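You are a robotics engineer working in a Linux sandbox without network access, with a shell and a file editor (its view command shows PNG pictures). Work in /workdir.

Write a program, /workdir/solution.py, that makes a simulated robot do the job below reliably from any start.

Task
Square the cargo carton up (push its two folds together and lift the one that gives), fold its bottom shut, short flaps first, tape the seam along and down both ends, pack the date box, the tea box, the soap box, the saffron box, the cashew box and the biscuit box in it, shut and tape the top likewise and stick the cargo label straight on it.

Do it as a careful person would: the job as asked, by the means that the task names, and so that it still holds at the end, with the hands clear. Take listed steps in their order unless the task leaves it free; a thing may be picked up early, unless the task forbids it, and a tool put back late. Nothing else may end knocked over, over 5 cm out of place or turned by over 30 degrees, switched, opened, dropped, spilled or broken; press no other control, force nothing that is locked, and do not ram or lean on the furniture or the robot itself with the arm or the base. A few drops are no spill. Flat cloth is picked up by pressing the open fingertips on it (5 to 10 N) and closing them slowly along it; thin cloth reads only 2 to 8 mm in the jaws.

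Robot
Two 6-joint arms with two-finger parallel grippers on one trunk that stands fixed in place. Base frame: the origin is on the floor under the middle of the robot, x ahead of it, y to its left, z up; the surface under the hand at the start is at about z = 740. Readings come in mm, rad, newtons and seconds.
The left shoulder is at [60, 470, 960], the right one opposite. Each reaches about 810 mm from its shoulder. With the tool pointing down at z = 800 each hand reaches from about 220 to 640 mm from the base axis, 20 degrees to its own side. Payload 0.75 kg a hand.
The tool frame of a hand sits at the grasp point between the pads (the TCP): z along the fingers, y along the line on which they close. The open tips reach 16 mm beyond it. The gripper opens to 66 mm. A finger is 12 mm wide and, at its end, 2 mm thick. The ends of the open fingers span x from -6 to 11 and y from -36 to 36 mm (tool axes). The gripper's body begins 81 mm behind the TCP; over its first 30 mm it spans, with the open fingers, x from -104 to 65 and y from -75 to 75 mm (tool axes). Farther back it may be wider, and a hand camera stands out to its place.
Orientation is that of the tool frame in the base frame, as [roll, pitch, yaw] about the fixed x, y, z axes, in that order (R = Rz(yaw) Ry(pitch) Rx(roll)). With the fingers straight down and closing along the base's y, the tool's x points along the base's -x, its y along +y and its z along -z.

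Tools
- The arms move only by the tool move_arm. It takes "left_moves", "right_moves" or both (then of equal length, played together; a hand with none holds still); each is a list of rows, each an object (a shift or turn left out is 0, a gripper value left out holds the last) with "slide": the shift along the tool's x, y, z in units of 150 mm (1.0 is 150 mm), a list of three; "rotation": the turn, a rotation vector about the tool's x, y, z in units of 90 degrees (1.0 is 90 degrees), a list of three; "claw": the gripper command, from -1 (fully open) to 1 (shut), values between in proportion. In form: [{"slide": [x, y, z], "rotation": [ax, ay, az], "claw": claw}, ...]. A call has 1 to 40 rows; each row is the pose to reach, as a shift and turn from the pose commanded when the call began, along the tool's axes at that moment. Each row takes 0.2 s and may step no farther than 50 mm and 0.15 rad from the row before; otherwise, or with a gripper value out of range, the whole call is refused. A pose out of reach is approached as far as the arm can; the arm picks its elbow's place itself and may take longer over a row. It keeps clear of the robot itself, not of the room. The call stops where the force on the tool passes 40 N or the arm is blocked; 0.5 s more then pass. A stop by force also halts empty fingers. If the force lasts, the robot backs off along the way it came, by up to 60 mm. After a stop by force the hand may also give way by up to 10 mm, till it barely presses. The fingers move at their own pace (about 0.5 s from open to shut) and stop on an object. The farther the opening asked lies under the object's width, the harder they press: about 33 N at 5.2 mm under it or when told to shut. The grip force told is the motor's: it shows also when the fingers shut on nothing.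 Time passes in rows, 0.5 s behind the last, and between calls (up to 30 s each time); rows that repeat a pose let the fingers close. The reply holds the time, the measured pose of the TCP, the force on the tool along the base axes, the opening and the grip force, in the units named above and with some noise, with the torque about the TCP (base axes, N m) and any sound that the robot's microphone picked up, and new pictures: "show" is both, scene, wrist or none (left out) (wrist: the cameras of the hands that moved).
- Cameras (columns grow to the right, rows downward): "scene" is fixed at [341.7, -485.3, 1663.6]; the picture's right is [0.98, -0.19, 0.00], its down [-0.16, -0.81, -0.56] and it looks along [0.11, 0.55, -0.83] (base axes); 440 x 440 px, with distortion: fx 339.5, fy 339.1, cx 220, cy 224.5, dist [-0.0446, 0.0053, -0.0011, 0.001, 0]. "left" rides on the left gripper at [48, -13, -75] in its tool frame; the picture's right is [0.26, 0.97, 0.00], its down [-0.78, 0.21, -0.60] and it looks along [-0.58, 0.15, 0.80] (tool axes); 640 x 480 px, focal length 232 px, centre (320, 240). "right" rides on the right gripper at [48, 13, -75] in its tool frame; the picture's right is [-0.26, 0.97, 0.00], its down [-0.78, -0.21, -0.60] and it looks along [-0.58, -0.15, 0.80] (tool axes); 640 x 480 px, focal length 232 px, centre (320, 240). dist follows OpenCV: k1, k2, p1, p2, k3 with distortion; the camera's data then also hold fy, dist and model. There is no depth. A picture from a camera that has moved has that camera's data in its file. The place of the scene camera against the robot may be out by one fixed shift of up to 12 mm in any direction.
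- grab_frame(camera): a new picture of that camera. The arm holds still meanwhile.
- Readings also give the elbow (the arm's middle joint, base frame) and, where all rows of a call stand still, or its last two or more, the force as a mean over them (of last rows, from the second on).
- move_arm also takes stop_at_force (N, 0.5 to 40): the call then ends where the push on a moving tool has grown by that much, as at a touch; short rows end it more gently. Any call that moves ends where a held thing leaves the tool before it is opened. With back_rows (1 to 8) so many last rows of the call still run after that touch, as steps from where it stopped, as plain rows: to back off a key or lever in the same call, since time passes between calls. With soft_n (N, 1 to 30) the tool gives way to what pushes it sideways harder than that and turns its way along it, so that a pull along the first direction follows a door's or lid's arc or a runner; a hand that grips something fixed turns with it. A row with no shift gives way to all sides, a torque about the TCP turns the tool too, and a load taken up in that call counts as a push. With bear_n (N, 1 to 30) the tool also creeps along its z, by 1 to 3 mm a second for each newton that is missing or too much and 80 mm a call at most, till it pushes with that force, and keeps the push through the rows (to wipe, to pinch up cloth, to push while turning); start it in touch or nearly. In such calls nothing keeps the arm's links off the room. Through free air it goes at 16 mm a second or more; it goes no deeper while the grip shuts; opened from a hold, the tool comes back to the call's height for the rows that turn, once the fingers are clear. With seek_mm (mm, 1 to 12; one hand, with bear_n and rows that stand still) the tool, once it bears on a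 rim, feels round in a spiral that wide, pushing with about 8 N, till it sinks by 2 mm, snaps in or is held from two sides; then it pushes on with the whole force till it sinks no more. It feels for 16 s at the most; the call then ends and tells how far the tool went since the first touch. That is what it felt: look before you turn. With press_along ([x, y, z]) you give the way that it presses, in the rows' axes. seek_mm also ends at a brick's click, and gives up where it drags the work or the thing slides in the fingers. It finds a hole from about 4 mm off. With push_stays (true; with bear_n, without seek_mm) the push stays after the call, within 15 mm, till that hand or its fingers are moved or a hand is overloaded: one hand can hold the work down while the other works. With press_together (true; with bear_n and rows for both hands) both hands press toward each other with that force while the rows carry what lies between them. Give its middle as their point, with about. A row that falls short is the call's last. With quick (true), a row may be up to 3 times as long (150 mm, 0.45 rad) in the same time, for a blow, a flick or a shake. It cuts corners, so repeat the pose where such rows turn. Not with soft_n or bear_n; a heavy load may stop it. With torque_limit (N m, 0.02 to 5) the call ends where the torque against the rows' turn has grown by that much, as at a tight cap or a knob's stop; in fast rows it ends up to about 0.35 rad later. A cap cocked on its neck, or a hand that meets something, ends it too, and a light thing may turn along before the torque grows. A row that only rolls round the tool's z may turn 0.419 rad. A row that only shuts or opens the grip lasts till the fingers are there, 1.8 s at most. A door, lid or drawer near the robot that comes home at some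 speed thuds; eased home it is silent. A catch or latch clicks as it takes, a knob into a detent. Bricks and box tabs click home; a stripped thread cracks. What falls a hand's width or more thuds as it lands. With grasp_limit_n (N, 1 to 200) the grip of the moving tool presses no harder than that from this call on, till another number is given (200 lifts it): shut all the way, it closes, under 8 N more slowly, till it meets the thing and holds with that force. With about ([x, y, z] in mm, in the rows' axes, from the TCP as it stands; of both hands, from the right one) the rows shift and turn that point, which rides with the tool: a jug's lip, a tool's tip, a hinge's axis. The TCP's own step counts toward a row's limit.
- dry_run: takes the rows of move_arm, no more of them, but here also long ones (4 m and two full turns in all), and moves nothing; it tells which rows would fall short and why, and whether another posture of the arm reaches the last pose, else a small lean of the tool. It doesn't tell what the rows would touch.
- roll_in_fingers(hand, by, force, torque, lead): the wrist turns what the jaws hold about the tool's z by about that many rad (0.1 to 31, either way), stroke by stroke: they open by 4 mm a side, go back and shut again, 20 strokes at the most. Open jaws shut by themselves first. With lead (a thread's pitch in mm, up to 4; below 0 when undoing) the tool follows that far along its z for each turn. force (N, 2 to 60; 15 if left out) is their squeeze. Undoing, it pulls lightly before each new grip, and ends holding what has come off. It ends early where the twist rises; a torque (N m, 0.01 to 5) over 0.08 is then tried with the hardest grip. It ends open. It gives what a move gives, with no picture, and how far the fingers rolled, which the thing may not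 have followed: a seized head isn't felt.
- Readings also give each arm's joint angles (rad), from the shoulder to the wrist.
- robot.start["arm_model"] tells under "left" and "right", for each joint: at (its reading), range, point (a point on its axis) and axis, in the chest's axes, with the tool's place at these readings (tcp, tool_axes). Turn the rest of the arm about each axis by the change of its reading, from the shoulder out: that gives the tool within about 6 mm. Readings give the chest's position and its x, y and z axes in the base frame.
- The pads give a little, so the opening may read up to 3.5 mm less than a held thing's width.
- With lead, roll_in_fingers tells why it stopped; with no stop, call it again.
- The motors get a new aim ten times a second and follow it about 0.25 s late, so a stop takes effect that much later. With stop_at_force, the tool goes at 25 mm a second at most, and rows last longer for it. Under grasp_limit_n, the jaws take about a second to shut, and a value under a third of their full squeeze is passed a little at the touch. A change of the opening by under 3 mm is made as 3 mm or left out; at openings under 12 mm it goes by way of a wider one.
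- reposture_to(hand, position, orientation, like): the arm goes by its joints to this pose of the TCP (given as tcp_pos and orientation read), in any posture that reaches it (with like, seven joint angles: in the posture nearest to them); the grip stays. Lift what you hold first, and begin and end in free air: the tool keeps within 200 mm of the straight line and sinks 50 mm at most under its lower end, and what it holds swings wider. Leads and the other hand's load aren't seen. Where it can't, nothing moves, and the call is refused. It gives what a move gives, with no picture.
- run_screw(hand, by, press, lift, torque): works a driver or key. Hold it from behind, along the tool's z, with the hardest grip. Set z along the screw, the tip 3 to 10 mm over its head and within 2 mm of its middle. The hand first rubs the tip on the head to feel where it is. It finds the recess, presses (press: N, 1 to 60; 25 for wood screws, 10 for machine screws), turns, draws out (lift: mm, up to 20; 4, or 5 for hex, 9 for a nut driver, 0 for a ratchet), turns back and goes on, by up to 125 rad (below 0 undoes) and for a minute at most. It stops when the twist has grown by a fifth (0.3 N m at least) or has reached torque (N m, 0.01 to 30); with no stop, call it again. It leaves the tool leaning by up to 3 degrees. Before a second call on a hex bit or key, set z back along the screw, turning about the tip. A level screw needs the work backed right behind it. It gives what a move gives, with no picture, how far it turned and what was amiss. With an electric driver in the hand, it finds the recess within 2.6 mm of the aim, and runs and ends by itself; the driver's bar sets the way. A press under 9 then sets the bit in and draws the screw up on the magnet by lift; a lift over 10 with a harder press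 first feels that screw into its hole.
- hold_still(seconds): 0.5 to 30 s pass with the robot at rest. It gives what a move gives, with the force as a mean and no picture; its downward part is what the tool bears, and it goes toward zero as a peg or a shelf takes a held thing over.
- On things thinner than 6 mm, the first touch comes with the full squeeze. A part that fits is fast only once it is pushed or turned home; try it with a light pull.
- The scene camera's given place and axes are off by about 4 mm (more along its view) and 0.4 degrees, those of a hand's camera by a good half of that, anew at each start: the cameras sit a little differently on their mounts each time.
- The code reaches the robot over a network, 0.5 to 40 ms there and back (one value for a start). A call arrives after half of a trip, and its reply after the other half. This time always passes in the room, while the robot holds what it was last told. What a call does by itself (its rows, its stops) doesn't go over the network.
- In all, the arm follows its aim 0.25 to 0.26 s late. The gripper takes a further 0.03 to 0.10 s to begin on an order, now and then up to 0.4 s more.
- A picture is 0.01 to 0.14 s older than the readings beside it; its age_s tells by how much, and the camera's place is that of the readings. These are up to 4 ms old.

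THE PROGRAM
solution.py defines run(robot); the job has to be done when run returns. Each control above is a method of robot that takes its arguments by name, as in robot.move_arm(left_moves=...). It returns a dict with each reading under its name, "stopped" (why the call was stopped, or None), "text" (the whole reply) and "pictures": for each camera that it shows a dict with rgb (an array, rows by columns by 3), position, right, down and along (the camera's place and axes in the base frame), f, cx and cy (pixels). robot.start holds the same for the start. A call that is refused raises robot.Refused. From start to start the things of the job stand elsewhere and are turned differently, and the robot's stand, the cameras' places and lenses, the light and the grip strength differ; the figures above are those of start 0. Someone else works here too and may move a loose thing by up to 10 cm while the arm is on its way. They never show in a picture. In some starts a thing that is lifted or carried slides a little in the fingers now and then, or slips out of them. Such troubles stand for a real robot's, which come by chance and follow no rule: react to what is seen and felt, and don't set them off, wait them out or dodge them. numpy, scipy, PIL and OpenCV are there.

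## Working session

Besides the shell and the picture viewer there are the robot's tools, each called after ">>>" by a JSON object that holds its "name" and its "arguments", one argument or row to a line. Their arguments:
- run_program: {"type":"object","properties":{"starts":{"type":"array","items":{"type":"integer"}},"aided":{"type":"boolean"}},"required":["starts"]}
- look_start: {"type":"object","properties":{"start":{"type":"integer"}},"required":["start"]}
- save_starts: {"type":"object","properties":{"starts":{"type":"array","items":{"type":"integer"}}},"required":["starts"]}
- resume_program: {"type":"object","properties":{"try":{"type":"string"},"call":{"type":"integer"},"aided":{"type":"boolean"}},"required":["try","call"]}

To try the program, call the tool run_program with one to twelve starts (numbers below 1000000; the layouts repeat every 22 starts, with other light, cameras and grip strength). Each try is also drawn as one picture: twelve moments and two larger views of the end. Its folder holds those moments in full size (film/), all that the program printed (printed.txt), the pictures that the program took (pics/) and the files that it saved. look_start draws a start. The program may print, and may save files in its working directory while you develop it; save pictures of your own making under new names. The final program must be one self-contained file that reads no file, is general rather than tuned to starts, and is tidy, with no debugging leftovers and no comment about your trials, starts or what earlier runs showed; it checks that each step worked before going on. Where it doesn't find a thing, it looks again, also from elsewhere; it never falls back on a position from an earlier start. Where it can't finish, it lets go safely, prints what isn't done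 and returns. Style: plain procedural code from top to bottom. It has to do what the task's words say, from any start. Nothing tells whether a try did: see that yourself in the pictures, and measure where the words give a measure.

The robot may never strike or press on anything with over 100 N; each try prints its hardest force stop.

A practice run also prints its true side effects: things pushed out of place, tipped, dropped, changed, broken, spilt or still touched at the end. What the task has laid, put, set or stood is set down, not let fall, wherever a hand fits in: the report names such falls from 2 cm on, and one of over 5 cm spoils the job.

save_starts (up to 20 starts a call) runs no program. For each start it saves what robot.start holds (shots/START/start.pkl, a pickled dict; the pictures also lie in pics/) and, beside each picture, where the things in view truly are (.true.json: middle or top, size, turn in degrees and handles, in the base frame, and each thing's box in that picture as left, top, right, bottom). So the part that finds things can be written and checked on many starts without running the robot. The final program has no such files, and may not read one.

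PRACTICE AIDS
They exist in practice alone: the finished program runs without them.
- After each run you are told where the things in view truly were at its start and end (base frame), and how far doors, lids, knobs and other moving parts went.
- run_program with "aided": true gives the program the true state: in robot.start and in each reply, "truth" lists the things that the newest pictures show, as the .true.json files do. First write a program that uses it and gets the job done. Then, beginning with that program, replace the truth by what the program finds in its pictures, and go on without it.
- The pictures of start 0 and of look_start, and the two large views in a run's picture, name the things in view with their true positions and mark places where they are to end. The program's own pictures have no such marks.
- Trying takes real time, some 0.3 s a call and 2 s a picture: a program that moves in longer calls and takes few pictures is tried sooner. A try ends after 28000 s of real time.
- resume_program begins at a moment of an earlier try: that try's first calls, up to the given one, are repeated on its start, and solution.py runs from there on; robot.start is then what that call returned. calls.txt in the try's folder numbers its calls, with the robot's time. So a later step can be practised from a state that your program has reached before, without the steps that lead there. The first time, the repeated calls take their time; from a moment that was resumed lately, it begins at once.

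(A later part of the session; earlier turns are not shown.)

>>> {"name": "run_program", "arguments": {
  "starts": [103,207,192,191,189,145,57,200],
  "aided": true
}}

```text
start 103: the program ran to its end; ended at 271 s after 133 calls; force stops 0; side effects: none; picture: runs/121_start103/film.png
truly, at the start (base frame, mm): cargo carton middle [370.0, 135.0, 742.0], turned -90.0 degrees; date box middle [543.0, 393.0, 758.0], turned -116.0 degrees; cargo carton inside top [325.0, 135.0, 828.0], turned -90.0 degrees; tea box middle [430.0, 392.0, 760.0], turned 12.0 degrees; soap box middle [392.0, 303.0, 755.0], turned -179.0 degrees; saffron box middle [273.0, 359.0, 751.0], turned 15.0 degrees; cashew box middle [484.0, 522.0, 759.0], turned -122.0 degrees; biscuit box middle [263.0, 542.0, 757.0], turned -77.0 degrees; cargo label middle [270.0, -265.0, 815.0], turned -90.0 degrees; cargo carton back bottom flap middle [276.0, -35.0, 752.0], turned to 0.0 degrees (shut 90.0, open 0.0); cargo carton back wall middle [370.0, -35.0, 752.0], turned to 178.0 degrees (shut 90.0, open 0.0); cargo carton front bottom flap middle [276.0, 135.0, 742.0], turned to 0.0 degrees (shut 90.0, open 0.0); cargo carton left bottom flap middle [280.0, 170.0, 749.0], turned to 0.0 degrees (shut 90.0, open 0.0); cargo carton left wall middle [370.0, 170.0, 749.0], turned to 2.0 degrees (shut 90.0, open 0.0); cargo carton back top flap middle [464.0, -35.0, 752.0], turned to 0.0 degrees (shut 90.0, open 0.0); cargo carton front top flap middle [464.0, 135.0, 742.0], turned to 0.0 degrees (shut 90.0, open 0.0)
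truly, at the end (base frame, mm): cargo carton middle [480.0, 9.0, 742.0], turned -91.0 degrees; date box middle [543.0, 393.0, 758.0], turned -116.0 degrees; tea box middle [430.0, 392.0, 760.0], turned 12.0 degrees; soap box middle [392.0, 309.0, 755.0], turned -179.0 degrees; saffron box middle [273.0, 359.0, 751.0], turned 15.0 degrees; cashew box middle [484.0, 522.0, 759.0], turned -122.0 degrees; biscuit box middle [263.0, 542.0, 757.0], turned -77.0 degrees; cargo label middle [270.0, -265.0, 815.0], turned -90.0 degrees; cargo carton right wall middle [478.0, -110.0, 829.0], turned to 91.9 degrees (shut 90.0, open 0.0); cargo carton right top flap middle [568.0, -111.0, 829.0], turned to -0.0 degrees (shut 90.0, open 0.0); cargo carton right bottom flap middle [388.0, -108.0, 829.0], turned to -0.0 degrees (shut 90.0, open 0.0); cargo carton back wall middle [480.0, 15.0, 915.0], turned to 88.1 degrees (shut 90.0, open 0.0); cargo carton left wall middle [482.0, 134.0, 829.0], turned to 91.9 degrees (shut 90.0, open 0.0); cargo carton back top flap middle [574.0, 14.0, 915.0], turned to 0.2 degrees (shut 90.0, open 0.0); cargo carton back bottom flap middle [386.0, 17.0, 915.0], turned to 0.2 degrees (shut 90.0, open 0.0); cargo carton left top flap middle [572.0, 133.0, 829.0], turned to 0.1 degrees (shut 90.0, open 0.0)
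truly, parts that move: cargo carton back bottom flap turns from 90 (shut) to 0 (open) degrees: 0 at the start, 0 to 0.2 on the way, 0.2 at the end; cargo carton back wall turns from 90 (shut) to 0 (open) degrees: 178 at the start, 45 to 178 on the way, 88.1 at the end; cargo carton front bottom flap turns from 90 (shut) to 0 (open) degrees: 0 at the start, 0 to 0 on the way, 0 at the end; cargo carton left bottom flap turns from 90 (shut) to 0 (open) degrees: 0 at the start, 0 to 0.1 on the way, 0.1 at the end; cargo carton left wall turns from 90 (shut) to 0 (open) degrees: 2 at the start, 2 to 135 on the way, 91.9 at the end; cargo carton back top flap turns from 90 (shut) to 0 (open) degrees: 0 at the start, 0 to 0.2 on the way, 0.2 at the end; cargo carton front top flap turns from 90 (shut) to 0 (open) degrees: 0 at the start, 0 to 0.1 on the way, 0 at the end; cargo carton left top flap turns from 90 (shut) to 0 (open) degrees: 0 at the start, 0 to 0.1 on the way, 0.1 at the end

start 207: the program ran to its end; ended at 286 s after 147 calls; force stops 0; side effects: none; picture: runs/121_start207/film.png
truly, at the start (base frame, mm): cargo carton middle [470.0, 135.0, 742.0], turned -90.0 degrees; date box middle [371.0, 329.0, 758.0], turned -19.0 degrees; cargo carton inside top [425.0, 135.0, 828.0], turned -90.0 degrees; tea box middle [377.0, 463.0, 760.0], turned 9.0 degrees; soap box middle [562.0, 521.0, 755.0], turned 177.0 degrees; saffron box middle [665.0, 215.0, 751.0], turned 65.0 degrees; cashew box middle [525.0, 334.0, 759.0], turned -3.0 degrees; biscuit box middle [581.0, 437.0, 757.0], turned 15.0 degrees; cargo label middle [370.0, -265.0, 815.0], turned -90.0 degrees; cargo carton back bottom flap middle [376.0, -35.0,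 752.0], turned to 0.0 degrees (shut 90.0, open 0.0); cargo carton front bottom flap middle [376.0, 135.0, 742.0], turned to 0.0 degrees (shut 90.0, open 0.0); cargo carton left bottom flap middle [380.0, 170.0, 749.0], turned to 0.0 degrees (shut 90.0, open 0.0); cargo carton back wall middle [470.0, -35.0, 752.0], turned to 178.0 degrees (shut 90.0, open 0.0); cargo carton left wall middle [470.0, 170.0, 749.0], turned to 2.0 degrees (shut 90.0, open 0.0); cargo carton back top flap middle [564.0, -35.0, 752.0], turned to 0.0 degrees (shut 90.0, open 0.0); label feeder middle [396.0, -265.0, 777.0], turned -90.0 degrees
truly, at the end (base frame, mm): date box middle [371.0, 329.0, 758.0], turned -19.0 degrees; tea box middle [377.0, 463.0, 760.0], turned 9.0 degrees; soap box middle [562.0, 521.0, 755.0], turned 177.0 degrees; saffron box middle [665.0, 215.0, 751.0], turned 65.0 degrees; cashew box middle [525.0, 334.0, 759.0], turned -3.0 degrees; biscuit box middle [581.0, 437.0, 757.0], turned 15.0 degrees; cargo carton right wall middle [527.0, -106.0, 829.0], turned to 92.1 degrees (shut 90.0, open 0.0); cargo carton right top flap middle [615.0, -87.0, 829.0], turned to -0.0 degrees (shut 90.0, open 0.0); cargo carton right bottom flap middle [439.0, -126.0, 829.0], turned to -0.0 degrees (shut 90.0, open 0.0); cargo carton back wall middle [500.0, 16.0, 915.0], turned to 87.9 degrees (shut 90.0, open 0.0); cargo carton back top flap middle [591.0, 36.0, 915.0], turned to 0.0 degrees (shut 90.0, open 0.0); cargo carton left wall middle [474.0, 131.0, 829.0], turned to 92.1 degrees (shut 90.0, open 0.0); cargo carton back bottom flap middle [408.0, -5.0, 915.0], turned to 0.1 degrees (shut 90.0, open 0.0); cargo carton left bottom flap middle [386.0, 112.0,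 829.0], turned to 0.0 degrees (shut 90.0, open 0.0); cargo carton left top flap middle [561.0, 151.0, 829.0], turned to 0.0 degrees (shut 90.0, open 0.0); label feeder middle [396.0, -266.0, 777.0], turned -90.0 degrees
truly, parts that move: cargo carton back bottom flap turns from 90 (shut) to 0 (open) degrees: 0 at the start, 0 to 0.1 on the way, 0.1 at the end; cargo carton front bottom flap turns from 90 (shut) to 0 (open) degrees: 0 at the start, 0 to 0 on the way, 0 at the end; cargo carton left bottom flap turns from 90 (shut) to 0 (open) degrees: 0 at the start, 0 to 0 on the way, 0 at the end; cargo carton back wall turns from 90 (shut) to 0 (open) degrees: 178 at the start, 45 to 178 on the way, 87.9 at the end; cargo carton left wall turns from 90 (shut) to 0 (open) degrees: 2 at the start, 2 to 135 on the way, 92.1 at the end; cargo carton back top flap turns from 90 (shut) to 0 (open) degrees: 0 at the start, 0 to 0 on the way, 0 at the end; cargo carton left top flap turns from 90 (shut) to 0 (open) degrees: 0 at the start, 0 to 0 on the way, 0 at the end; cargo carton front top flap turns from 90 (shut) to 0 (open) degrees: 0 at the start, 0 to 0 on the way, 0 at the end

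start 192: the program ran to its end; ended at 336 s after 174 calls; force stops 0; side effects: none; picture: runs/121_start192/film.png
truly, at the start (base frame, mm): cargo carton middle [379.0, 94.0, 742.0], turned -62.0 degrees; date box middle [321.0, 297.0, 758.0], turned -12.0 degrees; cargo carton inside top [340.0, 73.0, 828.0], turned -62.0 degrees; tea box middle [330.0, 413.0, 760.0], turned -136.0 degrees; soap box middle [448.0, 299.0, 755.0], turned 9.0 degrees; saffron box middle [430.0, 470.0, 751.0], turned -7.0 degrees; cashew box middle [532.0, 422.0, 759.0], turned -59.0 degrees; biscuit box middle [701.0, 401.0, 757.0], turned -116.0 degrees; cargo label middle [303.0, -315.0, 815.0], turned -76.0 degrees; cargo carton front bottom flap middle [296.0, 50.0, 742.0], turned to 0.0 degrees (shut 90.0, open 0.0); cargo carton left bottom flap middle [283.0, 82.0, 749.0], turned to 0.0 degrees (shut 90.0, open 0.0); cargo carton left wall middle [362.0, 125.0, 749.0], turned to 2.0 degrees (shut 90.0, open 0.0); cargo carton back bottom flap middle [377.0, -100.0, 752.0], turned to 0.0 degrees (shut 90.0, open 0.0); cargo carton back wall middle [460.0, -55.0, 752.0], turned to 178.0 degrees (shut 90.0, open 0.0); cargo carton front top flap middle [461.0, 139.0, 742.0], turned to 0.0 degrees (shut 90.0, open 0.0); cargo carton left top flap middle [441.0, 168.0, 749.0], turned to 0.0 degrees (shut 90.0, open 0.0)
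truly, at the end (base frame, mm): cargo carton middle [488.0, 18.0, 742.0], turned -104.0 degrees; date box middle [321.0, 297.0, 758.0], turned -12.0 degrees; tea box middle [330.0, 413.0, 760.0], turned -136.0 degrees; soap box middle [448.0, 299.0, 755.0], turned 9.0 degrees; saffron box middle [430.0, 470.0, 751.0], turned -7.0 degrees; cashew box middle [532.0, 422.0, 759.0], turned -59.0 degrees; biscuit box middle [701.0, 401.0, 757.0], turned -116.0 degrees; cargo label middle [303.0, -315.0, 815.0], turned -76.0 degrees; cargo carton right wall middle [459.0, -97.0, 829.0], turned to 92.1 degrees (shut 90.0, open 0.0); cargo carton right top flap middle [546.0, -119.0, 829.0], turned to -0.0 degrees (shut 90.0, open 0.0); cargo carton right bottom flap middle [372.0, -76.0, 829.0], turned to -0.0 degrees (shut 90.0, open 0.0); cargo carton back wall middle [489.0, 24.0, 915.0], turned to 87.9 degrees (shut 90.0, open 0.0); cargo carton left wall middle [518.0, 139.0, 829.0], turned to 92.1 degrees (shut 90.0, open 0.0); cargo carton back top flap middle [580.0, 1.0, 915.0], turned to 0.0 degrees (shut 90.0, open 0.0); cargo carton left top flap middle [605.0, 117.0, 829.0], turned to 0.0 degrees (shut 90.0, open 0.0); cargo carton back bottom flap middle [398.0, 47.0, 915.0], turned to 0.0 degrees (shut 90.0, open 0.0)
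truly, parts that move: cargo carton front bottom flap turns from 90 (shut) to 0 (open) degrees: 0 at the start, 0 to 0 on the way, 0 at the end; cargo carton left bottom flap turns from 90 (shut) to 0 (open) degrees: 0 at the start, 0 to 0 on the way, 0 at the end; cargo carton left wall turns from 90 (shut) to 0 (open) degrees: 2 at the start, 2 to 109.8 on the way, 92.1 at the end; cargo carton back bottom flap turns from 90 (shut) to 0 (open) degrees: 0 at the start, 0 to 0 on the way, 0 at the end; cargo carton back wall turns from 90 (shut) to 0 (open) degrees: 178 at the start, 45 to 178 on the way, 87.9 at the end; cargo carton front top flap turns from 90 (shut) to 0 (open) degrees: 0 at the start, 0 to 0 on the way, 0 at the end; cargo carton left top flap turns from 90 (shut) to 0 (open) degrees: 0 at the start, 0 to 0 on the way, 0 at the end; cargo carton back top flap turns from 90 (shut) to 0 (open) degrees: 0 at the start, 0 to 0 on the way, 0 at the end

start 191: the program ran to its end; ended at 251 s after 121 calls; force stops 0; side effects: none; picture: runs/121_start191/film.png
truly, at the start (base frame, mm): cargo carton middle [370.0, 135.0, 742.0], turned -90.0 degrees; date box middle [543.0, 393.0, 758.0], turned -116.0 degrees; cargo carton inside top [325.0, 135.0, 828.0], turned -90.0 degrees; tea box middle [430.0, 392.0, 760.0], turned 12.0 degrees; soap box middle [392.0, 303.0, 755.0], turned -179.0 degrees; saffron box middle [273.0, 359.0, 751.0], turned 15.0 degrees; cashew box middle [484.0, 522.0, 759.0], turned -122.0 degrees; biscuit box middle [263.0, 542.0, 757.0], turned -77.0 degrees; cargo label middle [270.0, -265.0, 815.0], turned -90.0 degrees; cargo carton back bottom flap middle [276.0, -35.0, 752.0], turned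 to 0.0 degrees (shut 90.0, open 0.0); cargo carton front bottom flap middle [276.0, 135.0, 742.0], turned to 0.0 degrees (shut 90.0, open 0.0); cargo carton left bottom flap middle [280.0, 170.0, 749.0], turned to 0.0 degrees (shut 90.0, open 0.0); cargo carton back wall middle [370.0, -35.0, 752.0], turned to 178.0 degrees (shut 90.0, open 0.0); cargo carton left wall middle [370.0, 170.0, 749.0], turned to 2.0 degrees (shut 90.0, open 0.0); cargo carton back top flap middle [464.0, -35.0, 752.0], turned to 0.0 degrees (shut 90.0, open 0.0); cargo carton front top flap middle [464.0, 135.0, 742.0], turned to 0.0 degrees (shut 90.0, open 0.0)
truly, at the end (base frame, mm): cargo carton middle [465.0, 11.0, 742.0], turned -92.0 degrees; date box middle [543.0, 393.0, 758.0], turned -116.0 degrees; tea box middle [430.0, 392.0, 760.0], turned 12.0 degrees; soap box middle [392.0, 308.0, 755.0], turned 179.0 degrees; saffron box middle [273.0, 359.0, 751.0], turned 15.0 degrees; cashew box middle [484.0, 522.0, 759.0], turned -122.0 degrees; biscuit box middle [263.0, 542.0, 757.0], turned -77.0 degrees; cargo label middle [270.0, -265.0, 815.0], turned -90.0 degrees; cargo carton right wall middle [462.0, -108.0, 829.0], turned to 91.7 degrees (shut 90.0, open 0.0); cargo carton right top flap middle [551.0, -111.0, 829.0], turned to 0.0 degrees (shut 90.0, open 0.0); cargo carton right bottom flap middle [372.0, -105.0, 829.0], turned to -0.0 degrees (shut 90.0, open 0.0); cargo carton back wall middle [466.0, 16.0, 915.0], turned to 88.3 degrees (shut 90.0, open 0.0); cargo carton left wall middle [470.0, 136.0, 829.0], turned to 91.7 degrees (shut 90.0, open 0.0); cargo carton back top flap middle [559.0, 13.0, 915.0], turned to 0.3 degrees (shut 90.0, open 0.0);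 cargo carton back bottom flap middle [372.0, 20.0, 915.0], turned to 0.4 degrees (shut 90.0, open 0.0); cargo carton left top flap middle [559.0, 132.0, 829.0], turned to 0.1 degrees (shut 90.0, open 0.0)
truly, parts that move: cargo carton back bottom flap turns from 90 (shut) to 0 (open) degrees: 0 at the start, 0 to 0.4 on the way, 0.4 at the end; cargo carton front bottom flap turns from 90 (shut) to 0 (open) degrees: 0 at the start, 0 to 0.1 on the way, 0.1 at the end; cargo carton left bottom flap turns from 90 (shut) to 0 (open) degrees: 0 at the start, 0 to 0.1 on the way, 0.1 at the end; cargo carton back wall turns from 90 (shut) to 0 (open) degrees: 178 at the start, 45 to 178 on the way, 88.3 at the end; cargo carton left wall turns from 90 (shut) to 0 (open) degrees: 2 at the start, 2 to 106.1 on the way, 91.7 at the end; cargo carton back top flap turns from 90 (shut) to 0 (open) degrees: 0 at the start, 0 to 0.3 on the way, 0.3 at the end; cargo carton front top flap turns from 90 (shut) to 0 (open) degrees: 0 at the start, 0 to 0.2 on the way, 0 at the end; cargo carton left top flap turns from 90 (shut) to 0 (open) degrees: 0 at the start, 0 to 0.2 on the way, 0.1 at the end

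start 189: the program ran to its end; ended at 286 s after 145 calls; force stops 0; side effects: none; picture: runs/121_start189/film.png
truly, at the start (base frame, mm): cargo carton middle [470.0, 135.0, 742.0], turned -90.0 degrees; date box middle [479.0, 538.0, 758.0], turned 166.0 degrees; cargo carton inside top [425.0, 135.0, 828.0], turned -90.0 degrees; tea box middle [357.0, 393.0, 760.0], turned 179.0 degrees; soap box middle [395.0, 310.0, 755.0], turned -21.0 degrees; saffron box middle [651.0, 513.0, 751.0], turned -160.0 degrees; cashew box middle [545.0, 437.0, 759.0], turned -111.0 degrees; biscuit box middle [653.0, 427.0, 757.0], turned 173.0 degrees; cargo label middle [370.0, -265.0, 815.0], turned -90.0 degrees; cargo carton back bottom flap middle [376.0, -35.0, 752.0], turned to 0.0 degrees (shut 90.0, open 0.0); cargo carton right bottom flap middle [380.0, -70.0, 745.0], turned to -0.0 degrees (shut 90.0, open 0.0); cargo carton front bottom flap middle [376.0, 135.0, 742.0], turned to 0.0 degrees (shut 90.0, open 0.0); cargo carton left bottom flap middle [380.0, 170.0, 749.0], turned to 0.0 degrees (shut 90.0, open 0.0); cargo carton back wall middle [470.0, -35.0, 752.0], turned to 178.0 degrees (shut 90.0, open 0.0); cargo carton right wall middle [470.0, -70.0, 745.0], turned to 2.0 degrees (shut 90.0, open 0.0); cargo carton left wall middle [470.0, 170.0, 749.0], turned to 2.0 degrees (shut 90.0, open 0.0)
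truly, at the end (base frame, mm): cargo carton middle [541.0, 10.0, 742.0], turned -90.0 degrees; date box middle [479.0, 538.0, 758.0], turned 166.0 degrees; tea box middle [357.0, 393.0, 760.0], turned 179.0 degrees; soap box middle [395.0, 310.0, 755.0], turned -21.0 degrees; saffron box middle [651.0, 513.0, 751.0], turned -160.0 degrees; cashew box middle [545.0, 437.0, 759.0], turned -111.0 degrees; biscuit box middle [653.0, 427.0, 757.0], turned 173.0 degrees; cargo label middle [370.0, -265.0, 815.0], turned -90.0 degrees; cargo carton right wall middle [541.0, -109.0, 829.0], turned to 92.0 degrees (shut 90.0, open 0.0); cargo carton right top flap middle [631.0, -109.0, 829.0], turned to -0.0 degrees (shut 90.0, open 0.0); cargo carton right bottom flap middle [451.0, -109.0, 829.0], turned to -0.0 degrees (shut 90.0, open 0.0); cargo carton back wall middle [541.0, 16.0, 915.0], turned to 88.0 degrees (shut 90.0, open 0.0); cargo carton back top flap middle [635.0, 16.0, 915.0], turned to 0.0 degrees (shut 90.0, open 0.0); cargo carton left wall middle [541.0, 135.0, 829.0], turned to 92.0 degrees (shut 90.0, open 0.0); cargo carton back bottom flap middle [447.0, 16.0, 915.0], turned to 0.0 degrees (shut 90.0, open 0.0); cargo carton left top flap middle [631.0, 135.0, 829.0], turned to 0.0 degrees (shut 90.0, open 0.0)
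truly, parts that move: cargo carton back bottom flap turns from 90 (shut) to 0 (open) degrees: 0 at the start, 0 to 0 on the way, 0 at the end; cargo carton right bottom flap turns from 90 (shut) to 0 (open) degrees: -0 at the start, -0 to -0 on the way, -0 at the end; cargo carton front bottom flap turns from 90 (shut) to 0 (open) degrees: 0 at the start, 0 to 0 on the way, 0 at the end; cargo carton left bottom flap turns from 90 (shut) to 0 (open) degrees: 0 at the start, 0 to 0 on the way, 0 at the end; cargo carton back wall turns from 90 (shut) to 0 (open) degrees: 178 at the start, 45 to 178 on the way, 88 at the end; cargo carton right wall turns from 90 (shut) to 0 (open) degrees: 2 at the start, 2 to 135 on the way, 92 at the end; cargo carton left wall turns from 90 (shut) to 0 (open) degrees: 2 at the start, 2 to 110.3 on the way, 92 at the end; cargo carton left top flap turns from 90 (shut) to 0 (open) degrees: 0 at the start, 0 to 0 on the way, 0 at the end

start 145: the program ran to its end; ended at 285 s after 145 calls; force stops 0; side effects: none; picture: runs/121_start145/film.png
truly, at the start (base frame, mm): cargo carton middle [470.0, 135.0, 742.0], turned -90.0 degrees; date box middle [479.0, 538.0, 758.0], turned 166.0 degrees; cargo carton inside top [425.0, 135.0, 828.0], turned -90.0 degrees; tea box middle [357.0, 393.0, 760.0], turned 179.0 degrees; soap box middle [395.0, 310.0, 755.0], turned -21.0 degrees; saffron box middle [651.0, 513.0, 751.0], turned -160.0 degrees; cashew box middle [545.0, 437.0, 759.0], turned -111.0 degrees; biscuit box middle [653.0, 427.0, 757.0], turned 173.0 degrees; cargo label middle [370.0, -265.0, 815.0], turned -90.0 degrees; cargo carton back bottom flap middle [376.0, -35.0, 752.0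], turned to 0.0 degrees (shut 90.0, open 0.0); cargo carton front bottom flap middle [376.0, 135.0, 742.0], turned to 0.0 degrees (shut 90.0, open 0.0); cargo carton back wall middle [470.0, -35.0, 752.0], turned to 178.0 degrees (shut 90.0, open 0.0); cargo carton left bottom flap middle [380.0, 170.0, 749.0], turned to 0.0 degrees (shut 90.0, open 0.0); cargo carton left wall middle [470.0, 170.0, 749.0], turned to 2.0 degrees (shut 90.0, open 0.0); label feeder middle [396.0, -265.0, 777.0], turned -90.0 degrees; cargo carton back top flap middle [564.0, -35.0, 752.0], turned to 0.0 degrees (shut 90.0, open 0.0)
truly, at the end (base frame, mm): cargo carton middle [545.0, 10.0, 742.0], turned -90.0 degrees; date box middle [479.0, 538.0, 758.0], turned 166.0 degrees; tea box middle [357.0, 393.0, 760.0], turned 179.0 degrees; soap box middle [395.0, 310.0, 755.0], turned -21.0 degrees; saffron box middle [651.0, 513.0, 751.0], turned -160.0 degrees; cashew box middle [545.0, 437.0, 759.0], turned -111.0 degrees; biscuit box middle [653.0, 427.0, 757.0], turned 173.0 degrees; cargo label middle [370.0, -265.0, 815.0], turned -90.0 degrees; cargo carton right wall middle [545.0, -109.0, 829.0], turned to 92.0 degrees (shut 90.0, open 0.0); cargo carton right top flap middle [635.0, -109.0, 829.0], turned to -0.0 degrees (shut 90.0, open 0.0); cargo carton right bottom flap middle [455.0, -109.0, 829.0], turned to 0.0 degrees (shut 90.0, open 0.0); cargo carton back wall middle [545.0, 16.0, 915.0], turned to 88.0 degrees (shut 90.0, open 0.0); cargo carton back top flap middle [638.0, 16.0, 915.0], turned to 0.0 degrees (shut 90.0, open 0.0); cargo carton left wall middle [544.0, 135.0, 829.0], turned to 92.0 degrees (shut 90.0, open 0.0); cargo carton back bottom flap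 middle [451.0, 16.0, 915.0], turned to -0.0 degrees (shut 90.0, open 0.0); cargo carton left top flap middle [634.0, 135.0, 829.0], turned to 0.0 degrees (shut 90.0, open 0.0)
truly, parts that move: cargo carton back bottom flap turns from 90 (shut) to 0 (open) degrees: 0 at the start, 0 to 0 on the way, -0 at the end; cargo carton front bottom flap turns from 90 (shut) to 0 (open) degrees: 0 at the start, 0 to 0 on the way, 0 at the end; cargo carton back wall turns from 90 (shut) to 0 (open) degrees: 178 at the start, 45 to 178 on the way, 88 at the end; cargo carton left bottom flap turns from 90 (shut) to 0 (open) degrees: 0 at the start, 0 to 0 on the way, 0 at the end; cargo carton left wall turns from 90 (shut) to 0 (open) degrees: 2 at the start, 2 to 110 on the way, 92 at the end; cargo carton back top flap turns from 90 (shut) to 0 (open) degrees: 0 at the start, 0 to 0 on the way, 0 at the end; cargo carton left top flap turns from 90 (shut) to 0 (open) degrees: 0 at the start, 0 to 0 on the way, 0 at the end; cargo carton front top flap turns from 90 (shut) to 0 (open) degrees: 0 at the start, 0 to 0 on the way, 0 at the end

start 57: the program ran to its end; ended at 282 s after 145 calls; force stops 0; side effects: none; picture: runs/121_start57/film.png
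truly, at the start (base frame, mm): cargo carton middle [470.0, 135.0, 742.0], turned -90.0 degrees; date box middle [479.0, 538.0, 758.0], turned 166.0 degrees; cargo carton inside top [425.0, 135.0, 828.0], turned -90.0 degrees; tea box middle [357.0, 393.0, 760.0], turned 179.0 degrees; soap box middle [395.0, 310.0, 755.0], turned -21.0 degrees; saffron box middle [651.0, 513.0, 751.0], turned -160.0 degrees; cashew box middle [545.0, 437.0, 759.0], turned -111.0 degrees; biscuit box middle [653.0, 427.0, 757.0], turned 173.0 degrees; cargo label middle [370.0, -265.0, 815.0], turned -90.0 degrees; cargo carton back bottom flap middle [376.0, -35.0, 752.0], turned to 0.0 degrees (shut 90.0, open 0.0); cargo carton front bottom flap middle [376.0, 135.0, 742.0], turned to 0.0 degrees (shut 90.0, open 0.0); cargo carton back wall middle [470.0, -35.0, 752.0], turned to 178.0 degrees (shut 90.0, open 0.0); cargo carton left bottom flap middle [380.0, 170.0, 749.0], turned to 0.0 degrees (shut 90.0, open 0.0); cargo carton left wall middle [470.0, 170.0, 749.0], turned to 2.0 degrees (shut 90.0, open 0.0); label feeder middle [396.0, -265.0, 777.0], turned -90.0 degrees; cargo carton back top flap middle [564.0, -35.0, 752.0], turned to 0.0 degrees (shut 90.0, open 0.0)
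truly, at the end (base frame, mm): cargo carton middle [542.0, 12.0, 742.0], turned -90.0 degrees; date box middle [479.0, 538.0, 758.0], turned 166.0 degrees; tea box middle [357.0, 393.0, 760.0], turned 179.0 degrees; soap box middle [395.0, 310.0, 755.0], turned -21.0 degrees; saffron box middle [651.0, 513.0, 751.0], turned -160.0 degrees; cashew box middle [545.0, 437.0, 759.0], turned -111.0 degrees; biscuit box middle [653.0, 427.0, 757.0], turned 173.0 degrees; cargo label middle [370.0, -267.0, 815.0], turned -90.0 degrees; cargo carton right wall middle [543.0, -107.0, 829.0], turned to 91.9 degrees (shut 90.0, open 0.0); cargo carton right top flap middle [632.0, -107.0, 829.0], turned to -0.0 degrees (shut 90.0, open 0.0); cargo carton right bottom flap middle [453.0, -107.0, 829.0], turned to 0.2 degrees (shut 90.0, open 0.0); cargo carton back wall middle [542.0, 18.0, 915.0], turned to 88.1 degrees (shut 90.0, open 0.0); cargo carton left wall middle [541.0, 137.0, 829.0], turned to 91.9 degrees (shut 90.0, open 0.0); cargo carton back top flap middle [636.0, 18.0, 915.0], turned to 0.0 degrees (shut 90.0, open 0.0); cargo carton back bottom flap middle [448.0, 17.0, 915.0], turned to 0.0 degrees (shut 90.0, open 0.0); cargo carton left top flap middle [631.0, 137.0, 829.0], turned to 0.0 degrees (shut 90.0, open 0.0)
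truly, parts that move: cargo carton back bottom flap turns from 90 (shut) to 0 (open) degrees: 0 at the start, 0 to 0 on the way, 0 at the end; cargo carton front bottom flap turns from 90 (shut) to 0 (open) degrees: 0 at the start, 0 to 0 on the way, 0 at the end; cargo carton back wall turns from 90 (shut) to 0 (open) degrees: 178 at the start, 45 to 178 on the way, 88.1 at the end; cargo carton left bottom flap turns from 90 (shut) to 0 (open) degrees: 0 at the start, 0 to 0 on the way, 0 at the end; cargo carton left wall turns from 90 (shut) to 0 (open) degrees: 2 at the start, 2 to 109.7 on the way, 91.9 at the end; cargo carton back top flap turns from 90 (shut) to 0 (open) degrees: 0 at the start, 0 to 0 on the way, 0 at the end; cargo carton left top flap turns from 90 (shut) to 0 (open) degrees: 0 at the start, 0 to 0 on the way, 0 at the end; cargo carton front top flap turns from 90 (shut) to 0 (open) degrees: 0 at the start, 0 to 0 on the way, 0 at the end

start 200: the program ran to its end; ended at 312 s after 162 calls; force stops 0; side effects: none; picture: runs/121_start200/film.png
truly, at the start (base frame, mm): cargo carton middle [429.0, 113.0, 742.0], turned -90.0 degrees; date box middle [290.0, 383.0, 758.0], turned 61.0 degrees; cargo carton inside top [385.0, 113.0, 828.0], turned -90.0 degrees; tea box middle [294.0, 512.0, 760.0], turned -140.0 degrees; soap box middle [408.0, 487.0, 755.0], turned -170.0 degrees; saffron box middle [554.0, 280.0, 751.0], turned -179.0 degrees; cashew box middle [462.0, 308.0, 759.0], turned 63.0 degrees; biscuit box middle [582.0, 381.0, 757.0], turned -111.0 degrees; cargo label middle [302.0, -287.0, 815.0], turned -119.0 degrees; cargo carton back bottom flap middle [334.0, -56.0, 752.0],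 turned to 0.0 degrees (shut 90.0, open 0.0); cargo carton front bottom flap middle [335.0, 113.0, 742.0], turned to 0.0 degrees (shut 90.0, open 0.0); cargo carton left bottom flap middle [339.0, 149.0, 749.0], turned to 0.0 degrees (shut 90.0, open 0.0); cargo carton back wall middle [428.0, -57.0, 752.0], turned to 178.0 degrees (shut 90.0, open 0.0); cargo carton left wall middle [429.0, 148.0, 749.0], turned to 2.0 degrees (shut 90.0, open 0.0); cargo carton back top flap middle [522.0, -58.0, 752.0], turned to 0.0 degrees (shut 90.0, open 0.0); cargo carton front top flap middle [523.0, 112.0, 742.0], turned to 0.0 degrees (shut 90.0, open 0.0)
truly, at the end (base frame, mm): date box middle [290.0, 383.0, 758.0], turned 61.0 degrees; tea box middle [294.0, 512.0, 760.0], turned -140.0 degrees; soap box middle [408.0, 487.0, 755.0], turned -170.0 degrees; saffron box middle [554.0, 280.0, 751.0], turned -179.0 degrees; cashew box middle [462.0, 308.0, 759.0], turned 63.0 degrees; biscuit box middle [582.0, 381.0, 757.0], turned -111.0 degrees; cargo label middle [302.0, -287.0, 815.0], turned -119.0 degrees; cargo carton right wall middle [497.0, -102.0, 829.0], turned to 91.9 degrees (shut 90.0, open 0.0); cargo carton right bottom flap middle [409.0, -120.0, 829.0], turned to -0.0 degrees (shut 90.0, open 0.0); cargo carton right top flap middle [586.0, -85.0, 829.0], turned to -0.0 degrees (shut 90.0, open 0.0); cargo carton back wall middle [473.0, 20.0, 915.0], turned to 88.1 degrees (shut 90.0, open 0.0); cargo carton left wall middle [450.0, 137.0, 829.0], turned to 91.9 degrees (shut 90.0, open 0.0); cargo carton back bottom flap middle [381.0, 2.0, 915.0], turned to 0.3 degrees (shut 90.0, open 0.0); cargo carton back top flap middle [565.0, 38.0, 915.0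], turned to 0.2 degrees (shut 90.0, open 0.0); cargo carton left bottom flap middle [362.0, 119.0, 829.0], turned to 0.1 degrees (shut 90.0, open 0.0); cargo carton left top flap middle [538.0, 154.0, 829.0], turned to 0.1 degrees (shut 90.0, open 0.0)
truly, parts that move: cargo carton back bottom flap turns from 90 (shut) to 0 (open) degrees: 0 at the start, 0 to 0.3 on the way, 0.3 at the end; cargo carton front bottom flap turns from 90 (shut) to 0 (open) degrees: 0 at the start, 0 to 0.2 on the way, 0.1 at the end; cargo carton left bottom flap turns from 90 (shut) to 0 (open) degrees: 0 at the start, 0 to 0.1 on the way, 0.1 at the end; cargo carton back wall turns from 90 (shut) to 0 (open) degrees: 178 at the start, 45 to 178 on the way, 88.1 at the end; cargo carton left wall turns from 90 (shut) to 0 (open) degrees: 2 at the start, 2 to 135 on the way, 91.9 at the end; cargo carton back top flap turns from 90 (shut) to 0 (open) degrees: 0 at the start, 0 to 0.2 on the way, 0.2 at the end; cargo carton front top flap turns from 90 (shut) to 0 (open) degrees: 0 at the start, 0 to 0.1 on the way, 0.1 at the end; cargo carton left top flap turns from 90 (shut) to 0 (open) degrees: 0 at the start, 0 to 0.1 on the way, 0.1 at the end
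```

```bash
cd /workdir; for d in runs/121_*; do echo "## $d"; grep -E "attempt|gives|table|NEED|!!" $d/out.txt | cut -c1-170; done
```

```text
## runs/121_start103
64 attempt -7
71 table left -2.1
73 table right -2.7
76 gives False radius 192 cargo carton [486.0, 164.0, 778.0] y-89 t18 (0 ago) [178.0, 2.0, 2.0]
81 attempt -5
88 table left -2.1
90 table right -2.5
93 gives False radius 193 cargo carton [482.0, 168.0, 777.0] y-89 t17 (0 ago) [178.0, 2.0, 2.0]
110 attempt -3
117 table left -2.4
119 table right -2.6
122 gives True radius 170 cargo carton [483.0, 151.0, 742.0] y-91 t0 (0 ago) [133.5, 46.5, 46.5]
## runs/121_start145
64 attempt 6
71 table left -3.1
73 table right -0.6
76 gives False radius 142 cargo carton [539.0, 85.0, 742.0] y-89 t0 (0 ago) [178.0, 2.0, 2.0]
93 attempt 4
100 table left -3.0
102 table right -0.7
105 gives False radius 141 cargo carton [540.0, 86.0, 742.0] y-88 t0 (0 ago) [178.0, 2.0, 2.0]
122 attempt 2
129 table left -2.9
131 table right -0.6
134 gives True radius 171 cargo carton [545.0, 134.0, 742.0] y-90 t0 (0 ago) [133.3, 46.7, 46.7]
## runs/121_start189
64 attempt 6
71 table left -2.8
73 table right -2.2
76 gives False radius 142 cargo carton [537.0, 86.0, 742.0] y-88 t0 (0 ago) [178.0, 2.0, 2.0]
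93 attempt 4
100 table left -2.8
102 table right -2.1
105 gives False radius 141 cargo carton [555.0, 78.0, 742.0] y-92 t0 (0 ago) [178.0, 2.0, 2.0]
122 attempt 2
129 table left -2.7
131 table right -2.4
134 gives True radius 171 cargo carton [545.0, 109.0, 742.0] y-91 t0 (0 ago) [132.3, 47.7, 47.7]
## runs/121_start191
64 attempt -7
71 table left -1.9
73 table right -2.8
76 gives False radius 192 cargo carton [484.0, 164.0, 777.0] y-90 t17 (0 ago) [178.0, 2.0, 2.0]
81 attempt -5
88 table left -2.2
90 table right -2.9
93 gives False radius 192 cargo carton [483.0, 164.0, 778.0] y-90 t17 (0 ago) [178.0, 2.0, 2.0]
98 attempt -3
105 table left -2.3
107 table right -3.0
110 gives True radius 169 cargo carton [473.0, 148.0, 742.0] y-92 t0 (0 ago) [134.2, 45.8, 45.8]
## runs/121_start192
64 attempt 6
71 table left 0.3
73 table right -1.7
76 gives False radius 142 cargo carton [489.0, 48.0, 742.0] y-97 t0 (0 ago) [2.0, 178.0, 2.0]
93 attempt 4
100 table left -0.0
102 table right -1.9
105 gives False radius 140 cargo carton [493.0, 45.0, 742.0] y-102 t0 (0 ago) [2.0, 178.0, 2.0]
122 attempt 2
129 table left -0.0
131 table right -1.7
134 gives False radius 145 cargo carton [487.0, 42.0, 742.0] y-100 t0 (0 ago) [2.0, 178.0, 2.0]
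151 attempt 0
158 table left -0.1
160 table right -1.8
163 gives True radius 170 cargo carton [515.0, 108.0, 743.0] y-105 t1 (0 ago) [47.5, 132.5, 47.5]
## runs/121_start200
64 attempt -7
71 table left -2.2
73 table right -2.0
76 gives False radius 192 cargo carton [457.0, 90.0, 778.0] y-80 t17 (0 ago) [178.0, 2.0, 2.0]
93 attempt -5
100 table left -2.1
102 table right -2.5
105 gives False radius 192 cargo carton [461.0, 87.0, 777.0] y-77 t17 (0 ago) [178.0, 2.0, 2.0]
110 attempt -3
117 table left -2.0
119 table right -2.5
122 gives False radius 192 cargo carton [460.0, 96.0, 777.0] y-78 t17 (0 ago) [178.0, 2.0, 2.0]
139 attempt -1
146 table left -2.1
148 table right -2.4
151 gives True radius 170 cargo carton [460.0, 78.0, 742.0] y-79 t0 (0 ago) [133.5, 46.5, 46.5]
## runs/121_start207
66 attempt 6
73 table left -2.6
75 table right -3.7
78 gives False radius 141 cargo carton [467.0, 104.0, 742.0] y-78 t0 (0 ago) [178.0, 2.0, 2.0]
95 attempt 4
102 table left -3.1
104 table right -3.9
107 gives False radius 148 cargo carton [475.0, 105.0, 742.0] y-76 t0 (0 ago) [178.0, 2.0, 2.0]
124 attempt 2
131 table left -2.8
133 table right -4.1
136 gives True radius 172 cargo carton [477.0, 125.0, 742.0] y-78 t0 (0 ago) [131.6, 48.4, 48.4]
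## runs/121_start57
64 attempt 6
71 table left -3.4
73 table right -1.9
76 gives False radius 141 cargo carton [538.0, 89.0, 742.0] y-87 t0 (0 ago) [178.0, 2.0, 2.0]
93 attempt 4
100 table left -3.4
102 table right -1.8
105 gives False radius 144 cargo carton [543.0, 82.0, 742.0] y-89 t0 (0 ago) [178.0, 2.0, 2.0]
122 attempt 2
129 table left -3.7
131 table right -1.9
134 gives True radius 171 cargo carton [546.0, 115.0, 742.0] y-91 t0 (0 ago) [133.2, 46.8, 46.8]
```

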